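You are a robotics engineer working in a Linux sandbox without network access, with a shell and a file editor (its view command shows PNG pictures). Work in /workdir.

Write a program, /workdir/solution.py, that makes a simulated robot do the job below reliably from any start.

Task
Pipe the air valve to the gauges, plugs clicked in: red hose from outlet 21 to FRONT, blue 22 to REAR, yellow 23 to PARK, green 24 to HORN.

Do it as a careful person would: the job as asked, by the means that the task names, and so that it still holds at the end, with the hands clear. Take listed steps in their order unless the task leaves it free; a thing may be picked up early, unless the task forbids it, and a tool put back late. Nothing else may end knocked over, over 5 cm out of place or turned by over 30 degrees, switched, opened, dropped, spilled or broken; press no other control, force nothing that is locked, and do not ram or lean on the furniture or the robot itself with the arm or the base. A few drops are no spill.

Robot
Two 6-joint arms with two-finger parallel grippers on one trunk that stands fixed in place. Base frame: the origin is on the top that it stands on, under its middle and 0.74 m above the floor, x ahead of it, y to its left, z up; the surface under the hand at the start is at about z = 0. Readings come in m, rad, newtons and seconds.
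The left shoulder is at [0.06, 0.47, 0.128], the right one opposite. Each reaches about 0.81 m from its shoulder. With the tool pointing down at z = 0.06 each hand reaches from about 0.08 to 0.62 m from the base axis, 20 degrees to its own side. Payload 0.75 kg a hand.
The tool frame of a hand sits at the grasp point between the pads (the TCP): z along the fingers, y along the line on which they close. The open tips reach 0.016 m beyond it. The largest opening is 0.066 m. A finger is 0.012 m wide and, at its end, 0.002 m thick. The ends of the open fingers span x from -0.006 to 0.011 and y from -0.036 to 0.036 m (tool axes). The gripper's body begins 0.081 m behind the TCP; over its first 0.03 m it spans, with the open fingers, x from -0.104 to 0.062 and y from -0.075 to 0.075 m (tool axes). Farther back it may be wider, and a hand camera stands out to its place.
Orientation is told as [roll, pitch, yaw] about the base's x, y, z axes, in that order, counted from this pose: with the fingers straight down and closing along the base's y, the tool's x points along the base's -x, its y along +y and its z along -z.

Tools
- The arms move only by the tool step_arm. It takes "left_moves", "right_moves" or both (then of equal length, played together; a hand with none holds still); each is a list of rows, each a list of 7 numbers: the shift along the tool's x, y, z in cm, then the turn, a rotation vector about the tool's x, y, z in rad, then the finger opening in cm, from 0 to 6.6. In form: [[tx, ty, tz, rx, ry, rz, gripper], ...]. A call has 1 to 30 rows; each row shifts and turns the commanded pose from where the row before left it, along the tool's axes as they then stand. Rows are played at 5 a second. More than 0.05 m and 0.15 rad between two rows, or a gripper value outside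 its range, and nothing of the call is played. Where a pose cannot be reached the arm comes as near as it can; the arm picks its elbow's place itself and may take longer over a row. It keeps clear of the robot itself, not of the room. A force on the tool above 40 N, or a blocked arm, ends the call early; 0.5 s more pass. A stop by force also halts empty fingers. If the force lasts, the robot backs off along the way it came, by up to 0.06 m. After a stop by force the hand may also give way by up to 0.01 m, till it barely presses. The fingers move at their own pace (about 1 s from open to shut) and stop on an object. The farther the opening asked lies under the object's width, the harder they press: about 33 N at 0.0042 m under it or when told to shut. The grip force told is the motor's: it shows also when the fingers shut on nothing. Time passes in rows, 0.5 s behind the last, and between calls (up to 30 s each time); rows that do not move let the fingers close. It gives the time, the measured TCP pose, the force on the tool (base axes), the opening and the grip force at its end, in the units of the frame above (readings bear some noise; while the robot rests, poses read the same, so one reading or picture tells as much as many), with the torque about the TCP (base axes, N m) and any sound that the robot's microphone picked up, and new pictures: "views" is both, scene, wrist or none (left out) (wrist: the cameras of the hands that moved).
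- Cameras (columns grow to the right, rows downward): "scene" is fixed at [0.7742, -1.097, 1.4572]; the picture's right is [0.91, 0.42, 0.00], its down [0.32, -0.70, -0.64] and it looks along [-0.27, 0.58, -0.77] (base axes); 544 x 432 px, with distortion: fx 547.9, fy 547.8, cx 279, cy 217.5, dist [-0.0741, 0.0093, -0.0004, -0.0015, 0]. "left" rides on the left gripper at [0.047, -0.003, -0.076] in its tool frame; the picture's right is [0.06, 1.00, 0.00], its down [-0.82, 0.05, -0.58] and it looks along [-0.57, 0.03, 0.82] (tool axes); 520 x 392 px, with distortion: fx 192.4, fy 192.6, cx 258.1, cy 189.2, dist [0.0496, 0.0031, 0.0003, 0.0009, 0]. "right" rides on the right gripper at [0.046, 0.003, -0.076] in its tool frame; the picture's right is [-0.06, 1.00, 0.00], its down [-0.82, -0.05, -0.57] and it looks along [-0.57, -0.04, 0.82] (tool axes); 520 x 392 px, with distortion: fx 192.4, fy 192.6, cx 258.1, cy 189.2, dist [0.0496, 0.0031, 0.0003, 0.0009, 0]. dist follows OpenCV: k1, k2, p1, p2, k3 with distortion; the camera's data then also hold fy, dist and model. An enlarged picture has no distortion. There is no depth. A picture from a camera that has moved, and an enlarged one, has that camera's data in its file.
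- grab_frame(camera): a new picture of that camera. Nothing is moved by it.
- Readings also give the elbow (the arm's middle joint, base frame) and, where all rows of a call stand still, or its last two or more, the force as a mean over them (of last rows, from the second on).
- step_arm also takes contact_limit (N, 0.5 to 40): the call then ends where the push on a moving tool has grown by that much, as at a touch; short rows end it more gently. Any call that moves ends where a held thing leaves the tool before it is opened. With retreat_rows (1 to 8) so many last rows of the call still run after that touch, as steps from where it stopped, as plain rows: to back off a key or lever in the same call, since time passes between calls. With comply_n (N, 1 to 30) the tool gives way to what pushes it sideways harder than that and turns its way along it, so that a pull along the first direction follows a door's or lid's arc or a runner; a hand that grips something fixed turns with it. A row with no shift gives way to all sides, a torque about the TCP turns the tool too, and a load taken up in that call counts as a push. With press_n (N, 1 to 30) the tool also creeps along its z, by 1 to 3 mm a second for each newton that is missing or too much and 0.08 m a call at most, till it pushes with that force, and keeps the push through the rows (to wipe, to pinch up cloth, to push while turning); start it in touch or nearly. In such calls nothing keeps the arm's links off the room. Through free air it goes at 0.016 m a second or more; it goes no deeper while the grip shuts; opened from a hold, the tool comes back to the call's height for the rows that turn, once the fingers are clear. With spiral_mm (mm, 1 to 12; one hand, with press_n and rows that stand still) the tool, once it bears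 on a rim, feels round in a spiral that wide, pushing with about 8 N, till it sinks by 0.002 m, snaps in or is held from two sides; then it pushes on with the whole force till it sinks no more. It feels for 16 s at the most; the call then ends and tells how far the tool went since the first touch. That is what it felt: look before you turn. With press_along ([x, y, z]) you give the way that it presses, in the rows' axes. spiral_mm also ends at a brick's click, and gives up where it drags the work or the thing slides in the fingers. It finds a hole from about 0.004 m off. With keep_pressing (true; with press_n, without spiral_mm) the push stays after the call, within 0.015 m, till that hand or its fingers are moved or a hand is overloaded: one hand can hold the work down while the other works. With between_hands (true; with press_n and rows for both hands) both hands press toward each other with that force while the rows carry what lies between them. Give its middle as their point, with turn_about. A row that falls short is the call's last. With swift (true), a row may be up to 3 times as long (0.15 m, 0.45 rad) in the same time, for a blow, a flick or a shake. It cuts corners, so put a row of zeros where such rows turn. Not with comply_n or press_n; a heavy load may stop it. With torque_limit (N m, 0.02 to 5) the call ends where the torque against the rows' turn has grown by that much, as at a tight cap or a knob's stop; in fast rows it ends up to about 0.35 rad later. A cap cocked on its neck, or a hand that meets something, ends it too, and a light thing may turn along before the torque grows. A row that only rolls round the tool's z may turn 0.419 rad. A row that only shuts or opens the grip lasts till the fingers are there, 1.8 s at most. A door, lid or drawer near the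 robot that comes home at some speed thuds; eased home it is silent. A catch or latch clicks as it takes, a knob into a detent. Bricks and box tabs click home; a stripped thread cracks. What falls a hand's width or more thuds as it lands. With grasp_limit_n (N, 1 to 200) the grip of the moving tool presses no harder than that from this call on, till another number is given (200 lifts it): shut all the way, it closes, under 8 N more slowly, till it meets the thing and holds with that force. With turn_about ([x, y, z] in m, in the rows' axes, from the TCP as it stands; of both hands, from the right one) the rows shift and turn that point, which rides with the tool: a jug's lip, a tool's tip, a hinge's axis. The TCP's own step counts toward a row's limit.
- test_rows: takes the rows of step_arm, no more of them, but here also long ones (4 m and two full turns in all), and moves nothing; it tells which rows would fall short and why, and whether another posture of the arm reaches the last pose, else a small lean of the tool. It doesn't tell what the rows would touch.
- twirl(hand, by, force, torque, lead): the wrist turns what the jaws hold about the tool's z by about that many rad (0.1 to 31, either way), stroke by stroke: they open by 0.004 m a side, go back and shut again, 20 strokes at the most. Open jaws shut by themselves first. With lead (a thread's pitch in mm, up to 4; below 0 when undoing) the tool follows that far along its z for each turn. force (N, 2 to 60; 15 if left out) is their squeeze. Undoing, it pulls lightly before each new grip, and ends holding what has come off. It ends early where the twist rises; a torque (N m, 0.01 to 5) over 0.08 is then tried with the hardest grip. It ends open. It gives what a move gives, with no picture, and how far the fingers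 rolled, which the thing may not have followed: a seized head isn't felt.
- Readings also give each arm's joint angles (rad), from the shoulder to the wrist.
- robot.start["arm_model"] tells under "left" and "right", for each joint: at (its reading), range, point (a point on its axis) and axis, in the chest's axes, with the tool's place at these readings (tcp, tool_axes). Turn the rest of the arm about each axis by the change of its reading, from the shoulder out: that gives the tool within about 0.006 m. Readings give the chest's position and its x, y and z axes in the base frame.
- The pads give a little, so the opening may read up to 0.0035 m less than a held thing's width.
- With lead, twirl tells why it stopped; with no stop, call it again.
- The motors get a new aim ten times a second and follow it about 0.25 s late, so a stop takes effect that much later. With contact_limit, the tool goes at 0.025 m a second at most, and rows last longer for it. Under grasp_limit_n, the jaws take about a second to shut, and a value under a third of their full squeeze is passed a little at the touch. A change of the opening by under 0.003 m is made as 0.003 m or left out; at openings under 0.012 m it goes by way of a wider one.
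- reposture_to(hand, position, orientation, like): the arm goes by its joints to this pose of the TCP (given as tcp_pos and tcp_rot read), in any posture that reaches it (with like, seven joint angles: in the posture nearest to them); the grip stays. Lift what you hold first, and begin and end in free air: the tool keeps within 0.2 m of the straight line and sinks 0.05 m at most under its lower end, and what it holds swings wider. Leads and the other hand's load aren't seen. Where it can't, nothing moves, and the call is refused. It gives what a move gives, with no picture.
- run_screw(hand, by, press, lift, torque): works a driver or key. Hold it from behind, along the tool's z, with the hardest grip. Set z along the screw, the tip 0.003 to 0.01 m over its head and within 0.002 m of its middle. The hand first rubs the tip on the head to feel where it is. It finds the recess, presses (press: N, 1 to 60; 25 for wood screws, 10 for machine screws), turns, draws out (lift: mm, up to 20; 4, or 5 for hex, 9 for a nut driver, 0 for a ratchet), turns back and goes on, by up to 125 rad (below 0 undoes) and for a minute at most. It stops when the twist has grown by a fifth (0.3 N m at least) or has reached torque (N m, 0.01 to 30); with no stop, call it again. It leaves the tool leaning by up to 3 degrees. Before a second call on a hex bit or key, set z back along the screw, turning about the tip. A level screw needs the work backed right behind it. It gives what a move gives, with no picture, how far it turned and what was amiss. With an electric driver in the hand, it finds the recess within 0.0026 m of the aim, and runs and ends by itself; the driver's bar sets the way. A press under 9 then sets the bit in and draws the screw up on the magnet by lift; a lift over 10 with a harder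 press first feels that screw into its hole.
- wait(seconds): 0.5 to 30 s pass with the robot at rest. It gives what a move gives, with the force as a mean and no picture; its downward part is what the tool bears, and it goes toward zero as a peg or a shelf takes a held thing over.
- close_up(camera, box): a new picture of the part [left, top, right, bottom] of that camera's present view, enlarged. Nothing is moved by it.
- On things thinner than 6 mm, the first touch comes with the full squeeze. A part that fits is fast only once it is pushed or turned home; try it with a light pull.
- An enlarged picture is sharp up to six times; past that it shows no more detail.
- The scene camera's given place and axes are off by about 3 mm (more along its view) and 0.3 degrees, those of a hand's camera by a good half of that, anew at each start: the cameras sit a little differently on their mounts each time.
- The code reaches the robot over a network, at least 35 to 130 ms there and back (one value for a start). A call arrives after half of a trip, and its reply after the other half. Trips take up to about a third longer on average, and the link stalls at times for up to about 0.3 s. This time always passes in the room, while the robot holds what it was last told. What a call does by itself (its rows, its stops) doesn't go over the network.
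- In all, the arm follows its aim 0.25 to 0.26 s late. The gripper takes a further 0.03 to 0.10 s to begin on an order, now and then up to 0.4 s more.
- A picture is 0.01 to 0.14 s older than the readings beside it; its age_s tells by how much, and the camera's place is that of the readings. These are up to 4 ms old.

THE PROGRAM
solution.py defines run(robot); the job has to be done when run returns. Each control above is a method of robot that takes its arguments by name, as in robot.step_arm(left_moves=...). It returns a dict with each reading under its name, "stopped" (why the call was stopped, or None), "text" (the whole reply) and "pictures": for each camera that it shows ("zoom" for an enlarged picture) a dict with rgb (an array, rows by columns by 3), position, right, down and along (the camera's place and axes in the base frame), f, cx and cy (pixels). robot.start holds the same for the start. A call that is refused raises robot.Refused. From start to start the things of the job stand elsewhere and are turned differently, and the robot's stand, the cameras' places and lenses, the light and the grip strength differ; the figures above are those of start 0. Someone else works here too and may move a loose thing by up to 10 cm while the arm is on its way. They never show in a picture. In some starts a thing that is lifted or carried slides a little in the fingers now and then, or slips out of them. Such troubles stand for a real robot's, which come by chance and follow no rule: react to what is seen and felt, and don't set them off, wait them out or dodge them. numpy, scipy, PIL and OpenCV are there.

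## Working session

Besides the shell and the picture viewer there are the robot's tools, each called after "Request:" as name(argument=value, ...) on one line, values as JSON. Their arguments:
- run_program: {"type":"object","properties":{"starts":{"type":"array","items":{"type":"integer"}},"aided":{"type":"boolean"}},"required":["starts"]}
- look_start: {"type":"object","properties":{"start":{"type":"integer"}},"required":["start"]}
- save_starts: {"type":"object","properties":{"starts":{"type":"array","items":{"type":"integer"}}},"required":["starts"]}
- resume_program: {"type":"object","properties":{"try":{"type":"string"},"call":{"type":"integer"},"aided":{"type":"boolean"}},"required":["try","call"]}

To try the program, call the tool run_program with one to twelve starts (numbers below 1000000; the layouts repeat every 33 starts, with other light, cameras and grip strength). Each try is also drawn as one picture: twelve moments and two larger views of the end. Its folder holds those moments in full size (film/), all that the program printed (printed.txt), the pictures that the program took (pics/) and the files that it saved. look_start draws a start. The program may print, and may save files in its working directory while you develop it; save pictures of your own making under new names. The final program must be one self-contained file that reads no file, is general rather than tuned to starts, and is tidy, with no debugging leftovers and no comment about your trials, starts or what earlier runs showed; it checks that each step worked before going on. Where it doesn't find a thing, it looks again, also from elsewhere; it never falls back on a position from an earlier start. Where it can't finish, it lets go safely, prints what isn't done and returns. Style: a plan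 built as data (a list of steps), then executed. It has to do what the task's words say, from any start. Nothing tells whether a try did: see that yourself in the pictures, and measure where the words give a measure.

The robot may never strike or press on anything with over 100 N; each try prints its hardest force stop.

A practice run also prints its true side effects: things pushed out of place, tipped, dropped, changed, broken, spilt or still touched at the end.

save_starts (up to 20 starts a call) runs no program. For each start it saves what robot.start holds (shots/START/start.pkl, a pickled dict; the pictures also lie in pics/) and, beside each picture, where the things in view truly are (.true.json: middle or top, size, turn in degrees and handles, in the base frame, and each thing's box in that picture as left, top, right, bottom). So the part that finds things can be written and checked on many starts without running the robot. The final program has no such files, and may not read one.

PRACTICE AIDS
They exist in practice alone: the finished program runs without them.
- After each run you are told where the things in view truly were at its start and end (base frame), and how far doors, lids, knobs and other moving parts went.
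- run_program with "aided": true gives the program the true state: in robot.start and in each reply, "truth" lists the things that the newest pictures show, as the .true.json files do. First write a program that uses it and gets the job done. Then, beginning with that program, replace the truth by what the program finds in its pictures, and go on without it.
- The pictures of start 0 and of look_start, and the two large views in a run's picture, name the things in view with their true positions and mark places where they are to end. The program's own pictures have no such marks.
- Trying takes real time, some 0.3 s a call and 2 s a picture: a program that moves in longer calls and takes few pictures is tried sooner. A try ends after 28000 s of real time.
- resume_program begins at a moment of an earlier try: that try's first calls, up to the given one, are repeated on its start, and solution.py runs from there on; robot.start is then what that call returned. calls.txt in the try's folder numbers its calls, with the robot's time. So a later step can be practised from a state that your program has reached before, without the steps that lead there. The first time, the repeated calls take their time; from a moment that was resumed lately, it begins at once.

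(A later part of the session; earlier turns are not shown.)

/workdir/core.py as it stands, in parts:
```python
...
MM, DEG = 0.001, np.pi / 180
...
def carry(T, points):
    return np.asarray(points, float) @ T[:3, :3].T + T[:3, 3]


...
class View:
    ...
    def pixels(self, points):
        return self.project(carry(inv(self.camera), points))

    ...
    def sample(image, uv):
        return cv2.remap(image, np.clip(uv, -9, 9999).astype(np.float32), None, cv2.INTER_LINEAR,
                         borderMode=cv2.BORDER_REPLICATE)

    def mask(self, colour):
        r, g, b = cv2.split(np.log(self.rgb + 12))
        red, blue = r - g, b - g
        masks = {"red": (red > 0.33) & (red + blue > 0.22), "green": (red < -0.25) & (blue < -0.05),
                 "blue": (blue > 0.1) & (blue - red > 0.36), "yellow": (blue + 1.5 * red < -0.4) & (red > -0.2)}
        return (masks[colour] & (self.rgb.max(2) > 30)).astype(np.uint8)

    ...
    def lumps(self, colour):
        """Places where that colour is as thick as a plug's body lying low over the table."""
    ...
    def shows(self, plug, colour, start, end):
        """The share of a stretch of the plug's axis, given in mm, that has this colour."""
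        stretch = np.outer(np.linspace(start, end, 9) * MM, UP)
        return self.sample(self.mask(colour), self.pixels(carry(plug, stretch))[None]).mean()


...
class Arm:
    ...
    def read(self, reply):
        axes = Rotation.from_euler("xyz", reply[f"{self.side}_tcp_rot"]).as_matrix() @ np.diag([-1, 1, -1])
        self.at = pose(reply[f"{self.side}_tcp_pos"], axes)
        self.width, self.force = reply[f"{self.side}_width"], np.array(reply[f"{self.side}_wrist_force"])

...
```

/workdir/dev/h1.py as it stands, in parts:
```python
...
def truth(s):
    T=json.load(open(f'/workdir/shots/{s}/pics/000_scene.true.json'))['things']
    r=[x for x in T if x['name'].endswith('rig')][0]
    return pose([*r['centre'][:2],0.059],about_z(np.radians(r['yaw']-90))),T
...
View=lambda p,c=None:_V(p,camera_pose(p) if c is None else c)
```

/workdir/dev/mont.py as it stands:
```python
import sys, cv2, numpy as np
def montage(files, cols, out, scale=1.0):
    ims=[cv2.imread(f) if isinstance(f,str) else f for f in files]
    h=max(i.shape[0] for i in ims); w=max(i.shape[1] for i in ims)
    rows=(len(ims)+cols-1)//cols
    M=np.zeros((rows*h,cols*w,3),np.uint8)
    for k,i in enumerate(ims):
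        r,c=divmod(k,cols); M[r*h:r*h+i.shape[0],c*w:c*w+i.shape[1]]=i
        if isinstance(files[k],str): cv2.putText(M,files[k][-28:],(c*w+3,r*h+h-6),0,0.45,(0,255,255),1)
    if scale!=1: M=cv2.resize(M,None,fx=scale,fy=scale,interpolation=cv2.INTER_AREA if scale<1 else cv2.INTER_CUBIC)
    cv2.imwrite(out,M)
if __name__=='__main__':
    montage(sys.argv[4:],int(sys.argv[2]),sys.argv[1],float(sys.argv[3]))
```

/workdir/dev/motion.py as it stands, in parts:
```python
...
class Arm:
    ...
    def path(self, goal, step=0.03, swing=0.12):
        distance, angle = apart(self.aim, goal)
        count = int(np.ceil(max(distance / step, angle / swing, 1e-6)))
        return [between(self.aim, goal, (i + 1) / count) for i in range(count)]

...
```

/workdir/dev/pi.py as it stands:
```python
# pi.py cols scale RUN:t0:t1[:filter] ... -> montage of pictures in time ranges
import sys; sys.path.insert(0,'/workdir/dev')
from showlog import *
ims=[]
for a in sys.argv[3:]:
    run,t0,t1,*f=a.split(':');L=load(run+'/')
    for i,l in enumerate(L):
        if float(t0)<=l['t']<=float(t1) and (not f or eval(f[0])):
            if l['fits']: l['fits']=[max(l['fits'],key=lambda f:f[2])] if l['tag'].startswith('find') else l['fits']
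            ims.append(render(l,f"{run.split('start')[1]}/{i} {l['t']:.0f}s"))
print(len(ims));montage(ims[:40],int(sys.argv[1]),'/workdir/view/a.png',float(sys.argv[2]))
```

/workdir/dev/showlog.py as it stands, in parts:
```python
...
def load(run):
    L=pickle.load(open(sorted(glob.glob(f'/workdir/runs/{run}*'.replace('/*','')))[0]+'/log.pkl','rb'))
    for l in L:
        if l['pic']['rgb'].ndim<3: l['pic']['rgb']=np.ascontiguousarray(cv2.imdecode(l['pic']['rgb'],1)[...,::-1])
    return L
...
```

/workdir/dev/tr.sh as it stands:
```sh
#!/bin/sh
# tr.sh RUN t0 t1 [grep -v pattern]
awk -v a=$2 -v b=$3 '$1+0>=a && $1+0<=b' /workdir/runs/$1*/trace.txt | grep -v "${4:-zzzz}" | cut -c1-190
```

View /workdir/view/a.png

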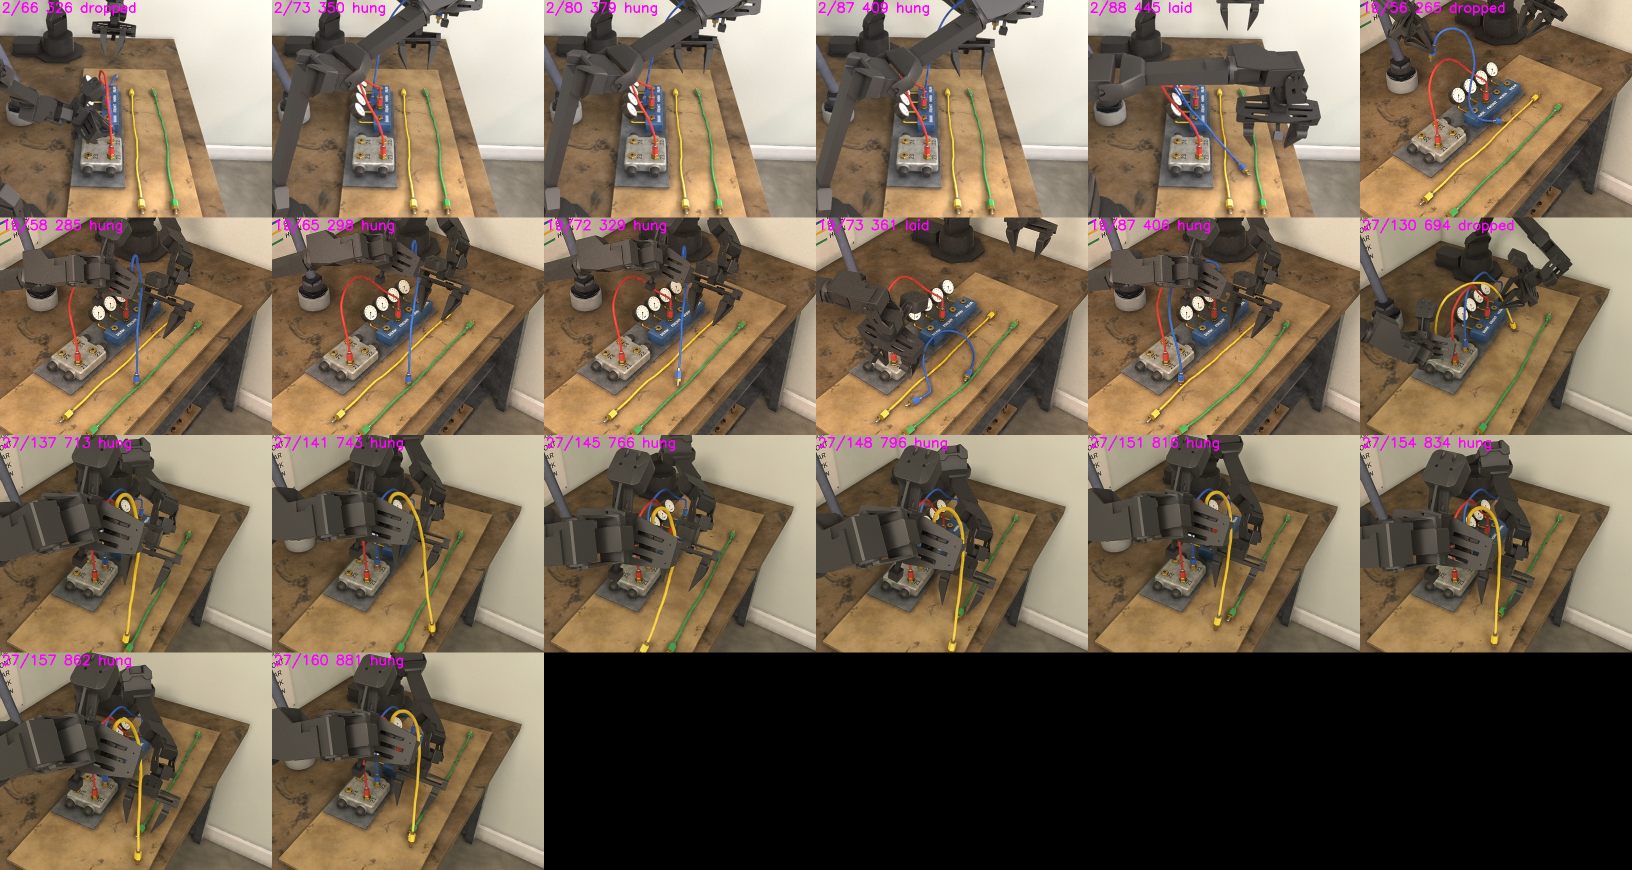

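```bash
cd /workdir && for s in 7 24 14 27 19 2; do echo == $s; grep "TRUTH hung\|STEP take\|STEP catch" runs/040_start$s/trace.txt | awk '/hung/{h=$0; getline n; print h (n ~ /STEP take/ ? " -> TAKE" : "")}' | sed -E "s/array//g; s/[()]//g; s/([0-9])\.[0-9]?/\1/g; s/ +/ /g; s/TRUTH hung //" | head -9; done; python dev/pi.py 6 0.5 "040_start19:280:330:l['cam']=='left' and i<66" "040_start27:705:770:l['cam']=='left'"
```

```text
== 7
83 pic 19 [[188, 1, -23 ], [182 , 81, 322 ]] -> TAKE
282 pic 57 [[101, -12, -22 ], [190, 101, 326 ]] -> TAKE
318 pic 62 [[106, -5, -22 ], [168, 73, 324 ]] -> TAKE
698 pic 138 [[219 , 10, -22 ], [178 , 81, 331 ]] -> TAKE
734 pic 145 [[209, 84, -25 ], [190, 102, 331 ]] -> TAKE
== 24
117 pic 30 [[ 176, -158 , 302 ], [ 188, -104, -28 ]]
167 pic 42 [[ 170, -151, 303 ], [ 181, -103, -27 ]] -> TAKE
229 pic 55 [[ 175, -154, 299 ], [179, -99, -28 ]] -> TAKE
468 pic 105 [[ 191, -177, 303 ], [178, -71, -24 ]]
521 pic 115 [[ 176, -157 , 303 ], [157, -46 , -22 ]] -> TAKE
933 pic 204 [[175, -44, -24 ], [194 , 27, 313 ]]
979 pic 214 [[157, -79, -22 ], [177, -14, 310 ]] -> TAKE
== 14
109 pic 30 [[ 179, -140, 310 ], [147, 26, -23 ]]
160 pic 43 [[ 170, -132 , 310 ], [187, -72 , -25 ]] -> TAKE
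374 pic 98 [[ 240, -129, -28 ], [192, -59, 313 ]]
431 pic 106 [[ 206, -142, -29 ], [177, -78, 312 ]] -> TAKE
462 pic 111 [[ 227, -120, -28 ], [192, -58, 312 ]]
491 pic 117 [[ 211, -130, -29 ], [177 , -79, 312 ]] -> TAKE
545 pic 129 [[262, -49, -41 ], [190, -54, 313 ]] -> TAKE
584 pic 134 [[263 , -77, -41 ], [167, -93, 312 ]]
612 pic 140 [[263, 6, -40 ], [190, -54, 313 ]] -> TAKE
== 27
125 pic 27 [[ 184, -104, -21 ], [179, -25, 308 ]] -> TAKE
432 pic 81 [[204, -85, -24 ], [192, -4, 316 ]]
471 pic 88 [[ 164, -124, -22 ], [175, -26, 312 ]] -> TAKE
713 pic 137 [[ 184 , -337, 343 ], [ 186 , -280, -22 ]]
766 pic 145 [[ 175, -348, 321 ], [ 142, -332 , -25 ]]
796 pic 148 [[ 189, -351 , 325 ], [ 217, -290, -23 ]]
834 pic 154 [[ 174, -348, 319 ], [ 205, -274, -23 ]]
862 pic 157 [[ 183, -349, 336 ], [ 211, -266, -22 ]]
906 pic 167 [[ 180, -346 , 310 ], [ 193 , -270, -23 ]]
== 19
84 pic 21 [[163, 6, -22], [178, 128, 304 ]] -> TAKE
285 pic 58 [[ 192 , -150, 314 ], [ 181, -100, -22 ]]
329 pic 72 [[ 176, -100, 313 ], [168, -90, -28 ]] -> TAKE
406 pic 87 [[ 190, -151, 313 ], [ 87, -165, -20 ]]
455 pic 101 [[ 176, -101, 313 ], [ 87, -165, -20 ]] -> TAKE
580 pic 129 [[ 191 , -150, 315 ], [ 127, -171, -25 ]]
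628 pic 143 [[ 175, -102, 314 ], [ 104, -111, -25 ]] -> TAKE
706 pic 161 [[ 191, -154, 319 ], [ 108, -198, -16 ]]
753 pic 175 [[ 175, -105, 317 ], [ 105, -134, -22 ]] -> TAKE
== 2
85 pic 19 [[167, 79, -25 ], [176, 132, 306 ]] -> TAKE
118 pic 24 [[193, 57, -22 ], [191, 154, 307 ]] -> TAKE
350 pic 73 [[168, 27, 316 ], [ 4, 86 , 5 ]]
409 pic 87 [[193, -12, 316 ], [30, 95, 18 ]] -> TAKE
533 pic 116 [[162, 29, 318 ], [-10, 27, -7 ]]
588 pic 130 [[188, -14, 317 ], [ 57, -57, -15 ]] -> TAKE
798 pic 184 [[169, 25, 316 ], [ 24, -21, -14 ]]
852 pic 198 [[192, -15, 317 ], [ 52, -32, -14 ]] -> TAKE
1402 pic 346 [[165, 28, 316 ], [ 14, -20, -14 ]]
19
```

View /workdir/view/a.png

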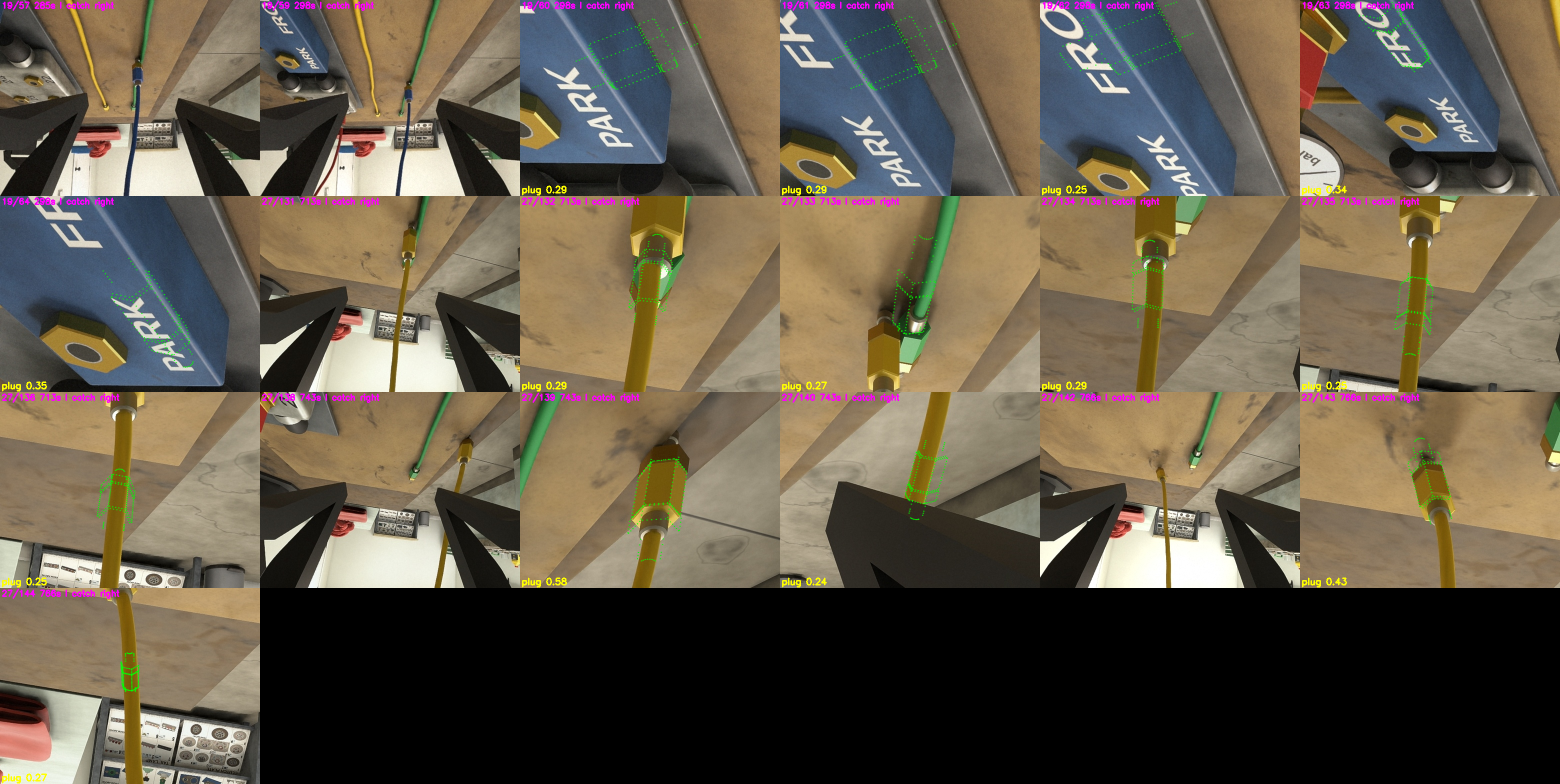

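```bash
cd /workdir/dev && cat > c13.py <<'EOF'
from h1 import *
from showlog import load
from mont import montage
import glob,os,re
C=[]
for s in (7,24,14,27,19,2):
    run=f'040_start{s}';L=load(run+'/');W,_=truth(s);t=open(f'/workdir/runs/{run}/trace.txt').read()
    for m in re.finditer(r'TRUTH hung pic (\d+) (.*)',t):
        k=int(m.group(1));P=[np.array(x.split(','),float)/1000 for x in re.findall(r'array\(\[([^\]]*)\]',m.group(2))];P=[p for p in P if p[2]<0]
        j=k-1
        while L[j]['fits']: j-=1
        colour=re.findall(r'STEP (?:pick_up|take) (\w+)',t[:m.start()])[-1]
        if P and P[0][0]<0.1: continue
        C.append(dict(s=s,j=j,colour=colour,true=carry(W,P[0]) if P else None,pics=[dict(l['pic'],rgb=cv2.imencode('.jpg',l['pic']['rgb'],[1,98])[1]) for l in L[j:k]]))
pickle.dump(C,open('/tmp/hung.pkl','wb'));print(len(C))
EOF
python c13.py; cat > c14.py <<'EOF'
from h1 import *
from mont import montage
C=pickle.load(open('/tmp/hung.pkl','rb'));ims=[]
dec=lambda p:dict(p,rgb=cv2.imdecode(p['rgb'],1))
for c in C:
    v=View(dec(c['pics'][0]));pl=v.lumps(c['colour'],*eval(sys.argv[1]))
    if c['true'] is None: continue
    uv=v.pixels(c['true']);pl.sort(key=lambda p:np.linalg.norm(p-c['true']))
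    e=np.linalg.norm(pl[0]-c['true']) if pl else 9
    if e>0.035:
        im=np.ascontiguousarray(v.rgb[...,::-1].clip(0,255).astype(np.uint8));m=v.mask(c['colour']);im2=im.copy();im2[m>0]=(255,0,255)
        x,y=np.clip(uv.astype(int)-[50,70],0,[420,252]);ims.append(cv2.resize(np.hstack([im[y:y+140,x:x+100],im2[y:y+140,x:x+100]]),None,fx=2,fy=2));cv2.putText(ims[-1],f"{c['s']}/{c['j']}",(3,20),0,.7,(0,255,255),2)
    print(f"{c['s']}/{c['j']}{c['colour'][0]} n{len(pl)} e{e*1000:.0f}",end=' | ')
if ims: montage(ims[:16],4,'/workdir/view/a.png',0.9)
EOF
python c14.py "()"
```

```text
71
7/17r n8 e9 | 7/55b n3 e11 | 7/60b n13 e36 | 7/136g n4 e12 | 7/143g n7 e42 | 24/25r n6 e35 | 24/31r n5 e21 | 24/38r n2 e183 | 24/53r n5 e22 | 24/99b n4 e177 | 24/106b n7 e145 | 24/113b n8 e27 | 24/198g n7 e29 | 24/205g n7 e29 | 24/212g n6 e38 | 14/25r n6 e86 | 14/31r n6 e18 | 14/38r n5 e18 | 14/96r n3 e22 | 14/99r n5 e13 | 14/104r n6 e20 | 14/109r n6 e13 | 14/112r n3 e26 | 14/115r n6 e22 | 14/127r n4 e7 | 14/132r n5 e12 | 14/135r n9 e10 | 14/138r n3 e8 | 14/142r n2 e16 | 14/145r n3 e10 | 14/149r n5 e10 | 14/152r n4 e11 | 14/155r n4 e11 | 14/186r n8 e10 | 14/232b n7 e29 | 14/332g n6 e19 | 27/25r n7 e29 | 27/75b n7 e25 | 27/82b n5 e111 | 27/86b n8 e28 | 27/131y n9 e28 | 27/138y n2 e13 | 27/142y n6 e15 | 27/146y n2 e66 | 27/149y n3 e64 | 27/152y n2 e21 | 27/155y n2 e21 | 27/158y n2 e10 | 27/161y n8 e22 | 27/168y n7 e22 | 27/174y n9 e25 | 19/17r n8 e26 | 19/57b n5 e35 | 19/59b n7 e61 | 19/66b n9 e63 | 19/126b n3 e75 | 19/130b n8 e91 | 19/137b n7 e68 | 19/158b n3 e102 | 19/169b n7 e73 | 19/198b n3 e68 | 19/202b n7 e70 | 19/209b n7 e82 | 19/325b n0 e9000 | 19/327b n6 e205 | 19/334b n5 e207 | 2/17r n7 e20 | 2/22r n7 e11 | 
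```

View /workdir/view/a.png

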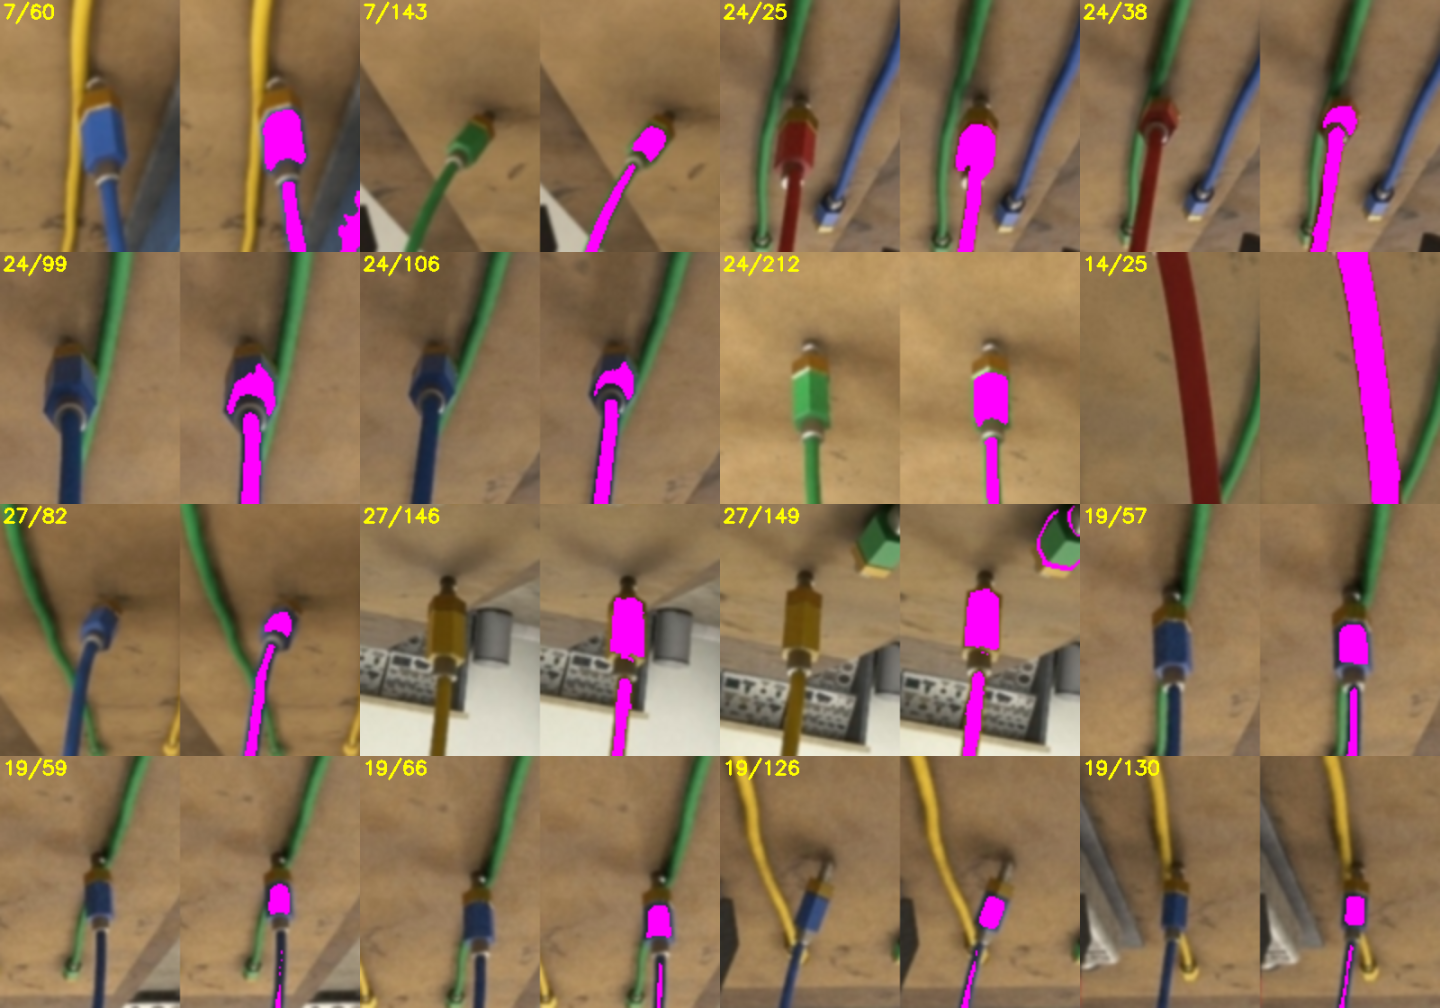

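```bash
cd /workdir && dev/tr.sh 040_start7 283 303 "zzz" | sed -E "s/ +/ /g" | head -12; dev/tr.sh 040_start7 700 717 "moved" | tail -4;  dev/tr.sh 040_start7 785 812 "moved\|plug q" | sed -E "s/ +/ /g" | head -30; python dev/pi.py 6 0.5 "040_start7:283:302" "040_start7:790:811" "040_start7:945:954:l['tag'].startswith('take')" "040_start14:225:256:l['tag'].startswith('take')" "040_start14:400:447:l['tag'].startswith('take')"  "040_start2:86:100:l['tag'].startswith('take')"
```

```text
288 moved right [1.5 0.5 1.1]
288 pic 58 plug q 0.68 d [-8.1 -6.3 1.7] rot [ 1.4 -4.8 -0.2]
290 moved right [ 1. -5. 4.9]
290 pic 59 plug q 0.63 d [ 4.9 16.4 0.7] rot [ 0.3 -0.7 0.2]
298 settled [-0.4 0.4 0.7] 0.2
300 moved right [-0. -3.3 4.5]
302 TROUBLE the right hand missed the blue plug
302 STEP retreat call 154
303 moved left [-4.7 3.7 3.7]
716     pic 142 plug q 0.67 d [0.1 0.1 0.1] rot [0.5 0.1 0.2]
716   held [23.4 -0.9 26.2] 54.6 off [-1.  -0.2 -8. ] w 0.0134 TRUE z 0.037 tilt 10
716 TROUBLE the right hand has a poor grip on the green plug
716 STEP retreat  call 362
789 feel 5 0.008 tip [-1.8 -0.6 -3.5] F [0.8 0.6 1.5] w 0.0132 call 398
793 rock 8 4 tip [-1.2 -0.9 -6.7] F [-1.3 -1. 4.9] w 0.0134 call 399
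793 held [19.5 1.1 22.4] 53.1 off [-0.7 -1.8 -2.9] w 0.0134 TRUE z 0.075 tilt 3
793 STEP enter HORN call 401
793 held [20.4 -2.1 21. ] 78.9 off [-2. 8.7 2.2] w 0.0132 TRUE z 0.159 tilt 23
797 pic 161 rig q 0.14 d [ 7.5 -17.2 6. ] rot [-0.3 -1.3 11.5]
797 pic 161 rig q 0.21 d [ 1.7 -7. 5.1] rot [ 1.6 0.9 -1.1]
797 pic 161 rig q 0.21 d [-0. -0. -0.1] rot [-0. -0. 0.]
797 pic 161 port q 0.33 d [-1.3 -0.9 -0.8] rot [ 0. -0. -0.]
797 in view 0.46
797 sight HORN FAILED
799 pic 162 rig q 0.19 d [ 0.2 17.2 -4.5] rot [ 6.6 -10.8 -3.5]
799 pic 162 rig q 0.26 d [-10.8 -19.9 -1.1] rot [ 1.3 -6. 2.6]
799 pic 162 rig q 0.29 d [-3.3 -4.7 -0.3] rot [ 0.3 -0.1 0.1]
799 pic 162 port q 0.55 d [-17.2 -16.1 -7.4] rot [-0. -0. -0.]
799 in view 0.48
799 sight HORN tip [81.5 38.1 25.4] axis [-16.5 -7.7] skew [ -0.8 -18.8 -0.5]
803 pic 163 port q 0.39 d [-20.4 11.2 17. ] rot [ 0. -0. 0.]
803 sight 0.018 FAILED
806 pic 164 rig q 0.26 d [-27.2 -1. 7.3] rot [ -0.2 6. -11.1]
806 pic 164 rig q 0.43 d [-0.3 4.7 3.9] rot [-1.5 5.8 3.6]
806 pic 164 rig q 0.43 d [0. 0.1 0. ] rot [0. 0. 0.]
806 pic 164 port q 0.64 d [-8.1 -3.6 -2.8] rot [-0. 0. 0.]
806 in view 0.56
806 sight HORN tip [85.2 40.6 82.8] axis [12.1 1.6] skew [-8.8 -7.1 -0.1]
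810 pic 165 port q 0.38 d [-8.4 -4.7 9.1] rot [ 0. -0. 0.]
810 sight 0.018 FAILED
811 pic 166 rig q 0.25 d [-19.9 4.7 5.1] rot [ 2.9 2.4 -9.2]
811 pic 166 rig q 0.37 d [-3.1 2.5 4.1] rot [-5.7 -2.6 -3.6]
811 pic 166 rig q 0.37 d [0.6 0.3 0.2] rot [ 0. -0. -0.]
20
```

View /workdir/view/a.png

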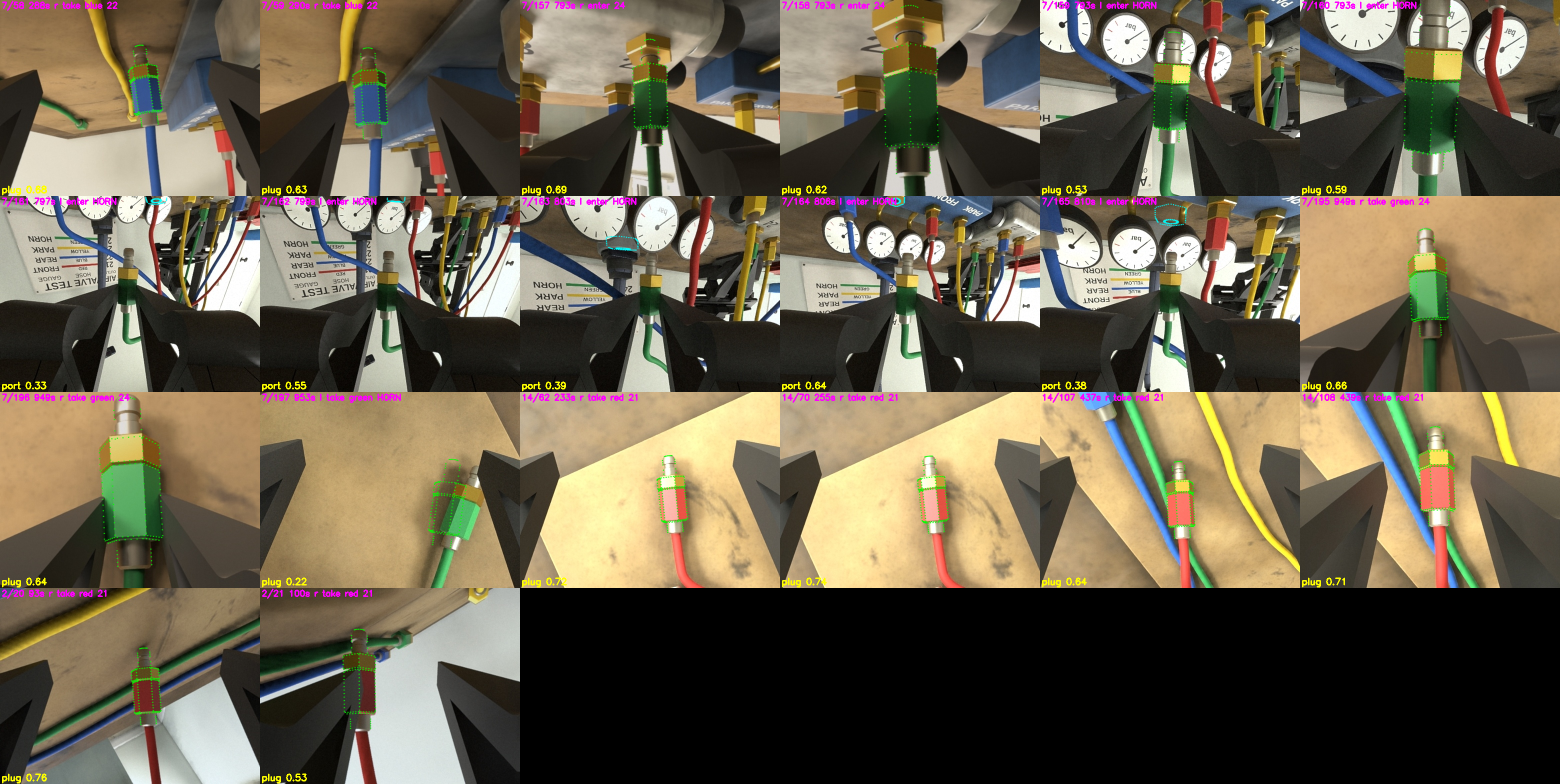

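```bash
cd /workdir/dev && cat > c15.py <<'EOF'
from h1 import *
from showlog import load
import glob,re,os
A=[]
for p in sorted(glob.glob('/workdir/runs/0[34][016]_start*')):
    if not os.path.exists(p+'/trace.txt'): continue
    T=open(p+'/trace.txt').read().split('\n')
    for i,l in enumerate(T):
        if 'STEP enter' in l:
            m=next((re.search(r'held \[.*?\] ([\d.]+) off \[(.*?)\]',x) for x in T[i:i+5] if ' held ' in x),None)
            nxt=next((x for x in T[i+1:] if 'STEP' in x or 'TROUBLE' in x),'')
            if m: A.append((float(m.group(1)),*map(float,m.group(2).split()),'TROUBLE' in nxt and 'slipped' not in nxt,int(nxt.split()[0])-int(l.split()[0])))
A=np.array(A);print(len(A),np.percentile(A[:,:4],[0,2,10,50,90,98,100],axis=0).T)
print(A[np.abs(A[:,0]-53)>7])
l=load('040_start14/')[62];v=View(l['pic']);T=l['fits'][0][1]
for x in (-6,-3,0,3,6):
    c=v.sample(v.rgb,v.pixels(carry(T,[[x*MM,0,-17*MM]]))[None])[0,0];r,g,b=np.log(c+12);print(c,round(r-g,2),round(b-g,2))
print([np.median(v.rgb[y:y+30,x:x+30].reshape(-1,3),0) for x,y in((150,250),(400,100),(20,20))])
print(v.shows(T,'red',-23,-11),v.shows(T,'red',3,12))
EOF
python c15.py
```

```text
116 [[45.8  49.33 51.05 54.25 56.75 59.03 78.9 ]
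 [-2.   -1.9  -1.9  -0.2   1.5   1.7   1.7 ]
 [-8.4  -6.21 -3.8  -1.    1.55  3.38  8.7 ]
 [-5.3  -4.5  -3.95 -1.95  0.2   1.98  2.3 ]]
[[45.8 -0.3 -6.  -4.2  0.  24. ]
 [78.9 -2.   8.7  2.2  1.  18. ]]
[235.02  84.1   69.22] 0.94 -0.17
[254.57 176.04 162.08] 0.35 -0.08
[253.78 184.28 171.58] 0.3 -0.07
[253.96 187.41 176.01] 0.29 -0.06
[254.42 188.12 175.21] 0.29 -0.07
[array([254.42, 247.58, 172.98], dtype=float32), array([254.16, 233.62, 157.51], dtype=float32), array([187.27, 168.22, 136.96], dtype=float32)]
0.0 0.0
```

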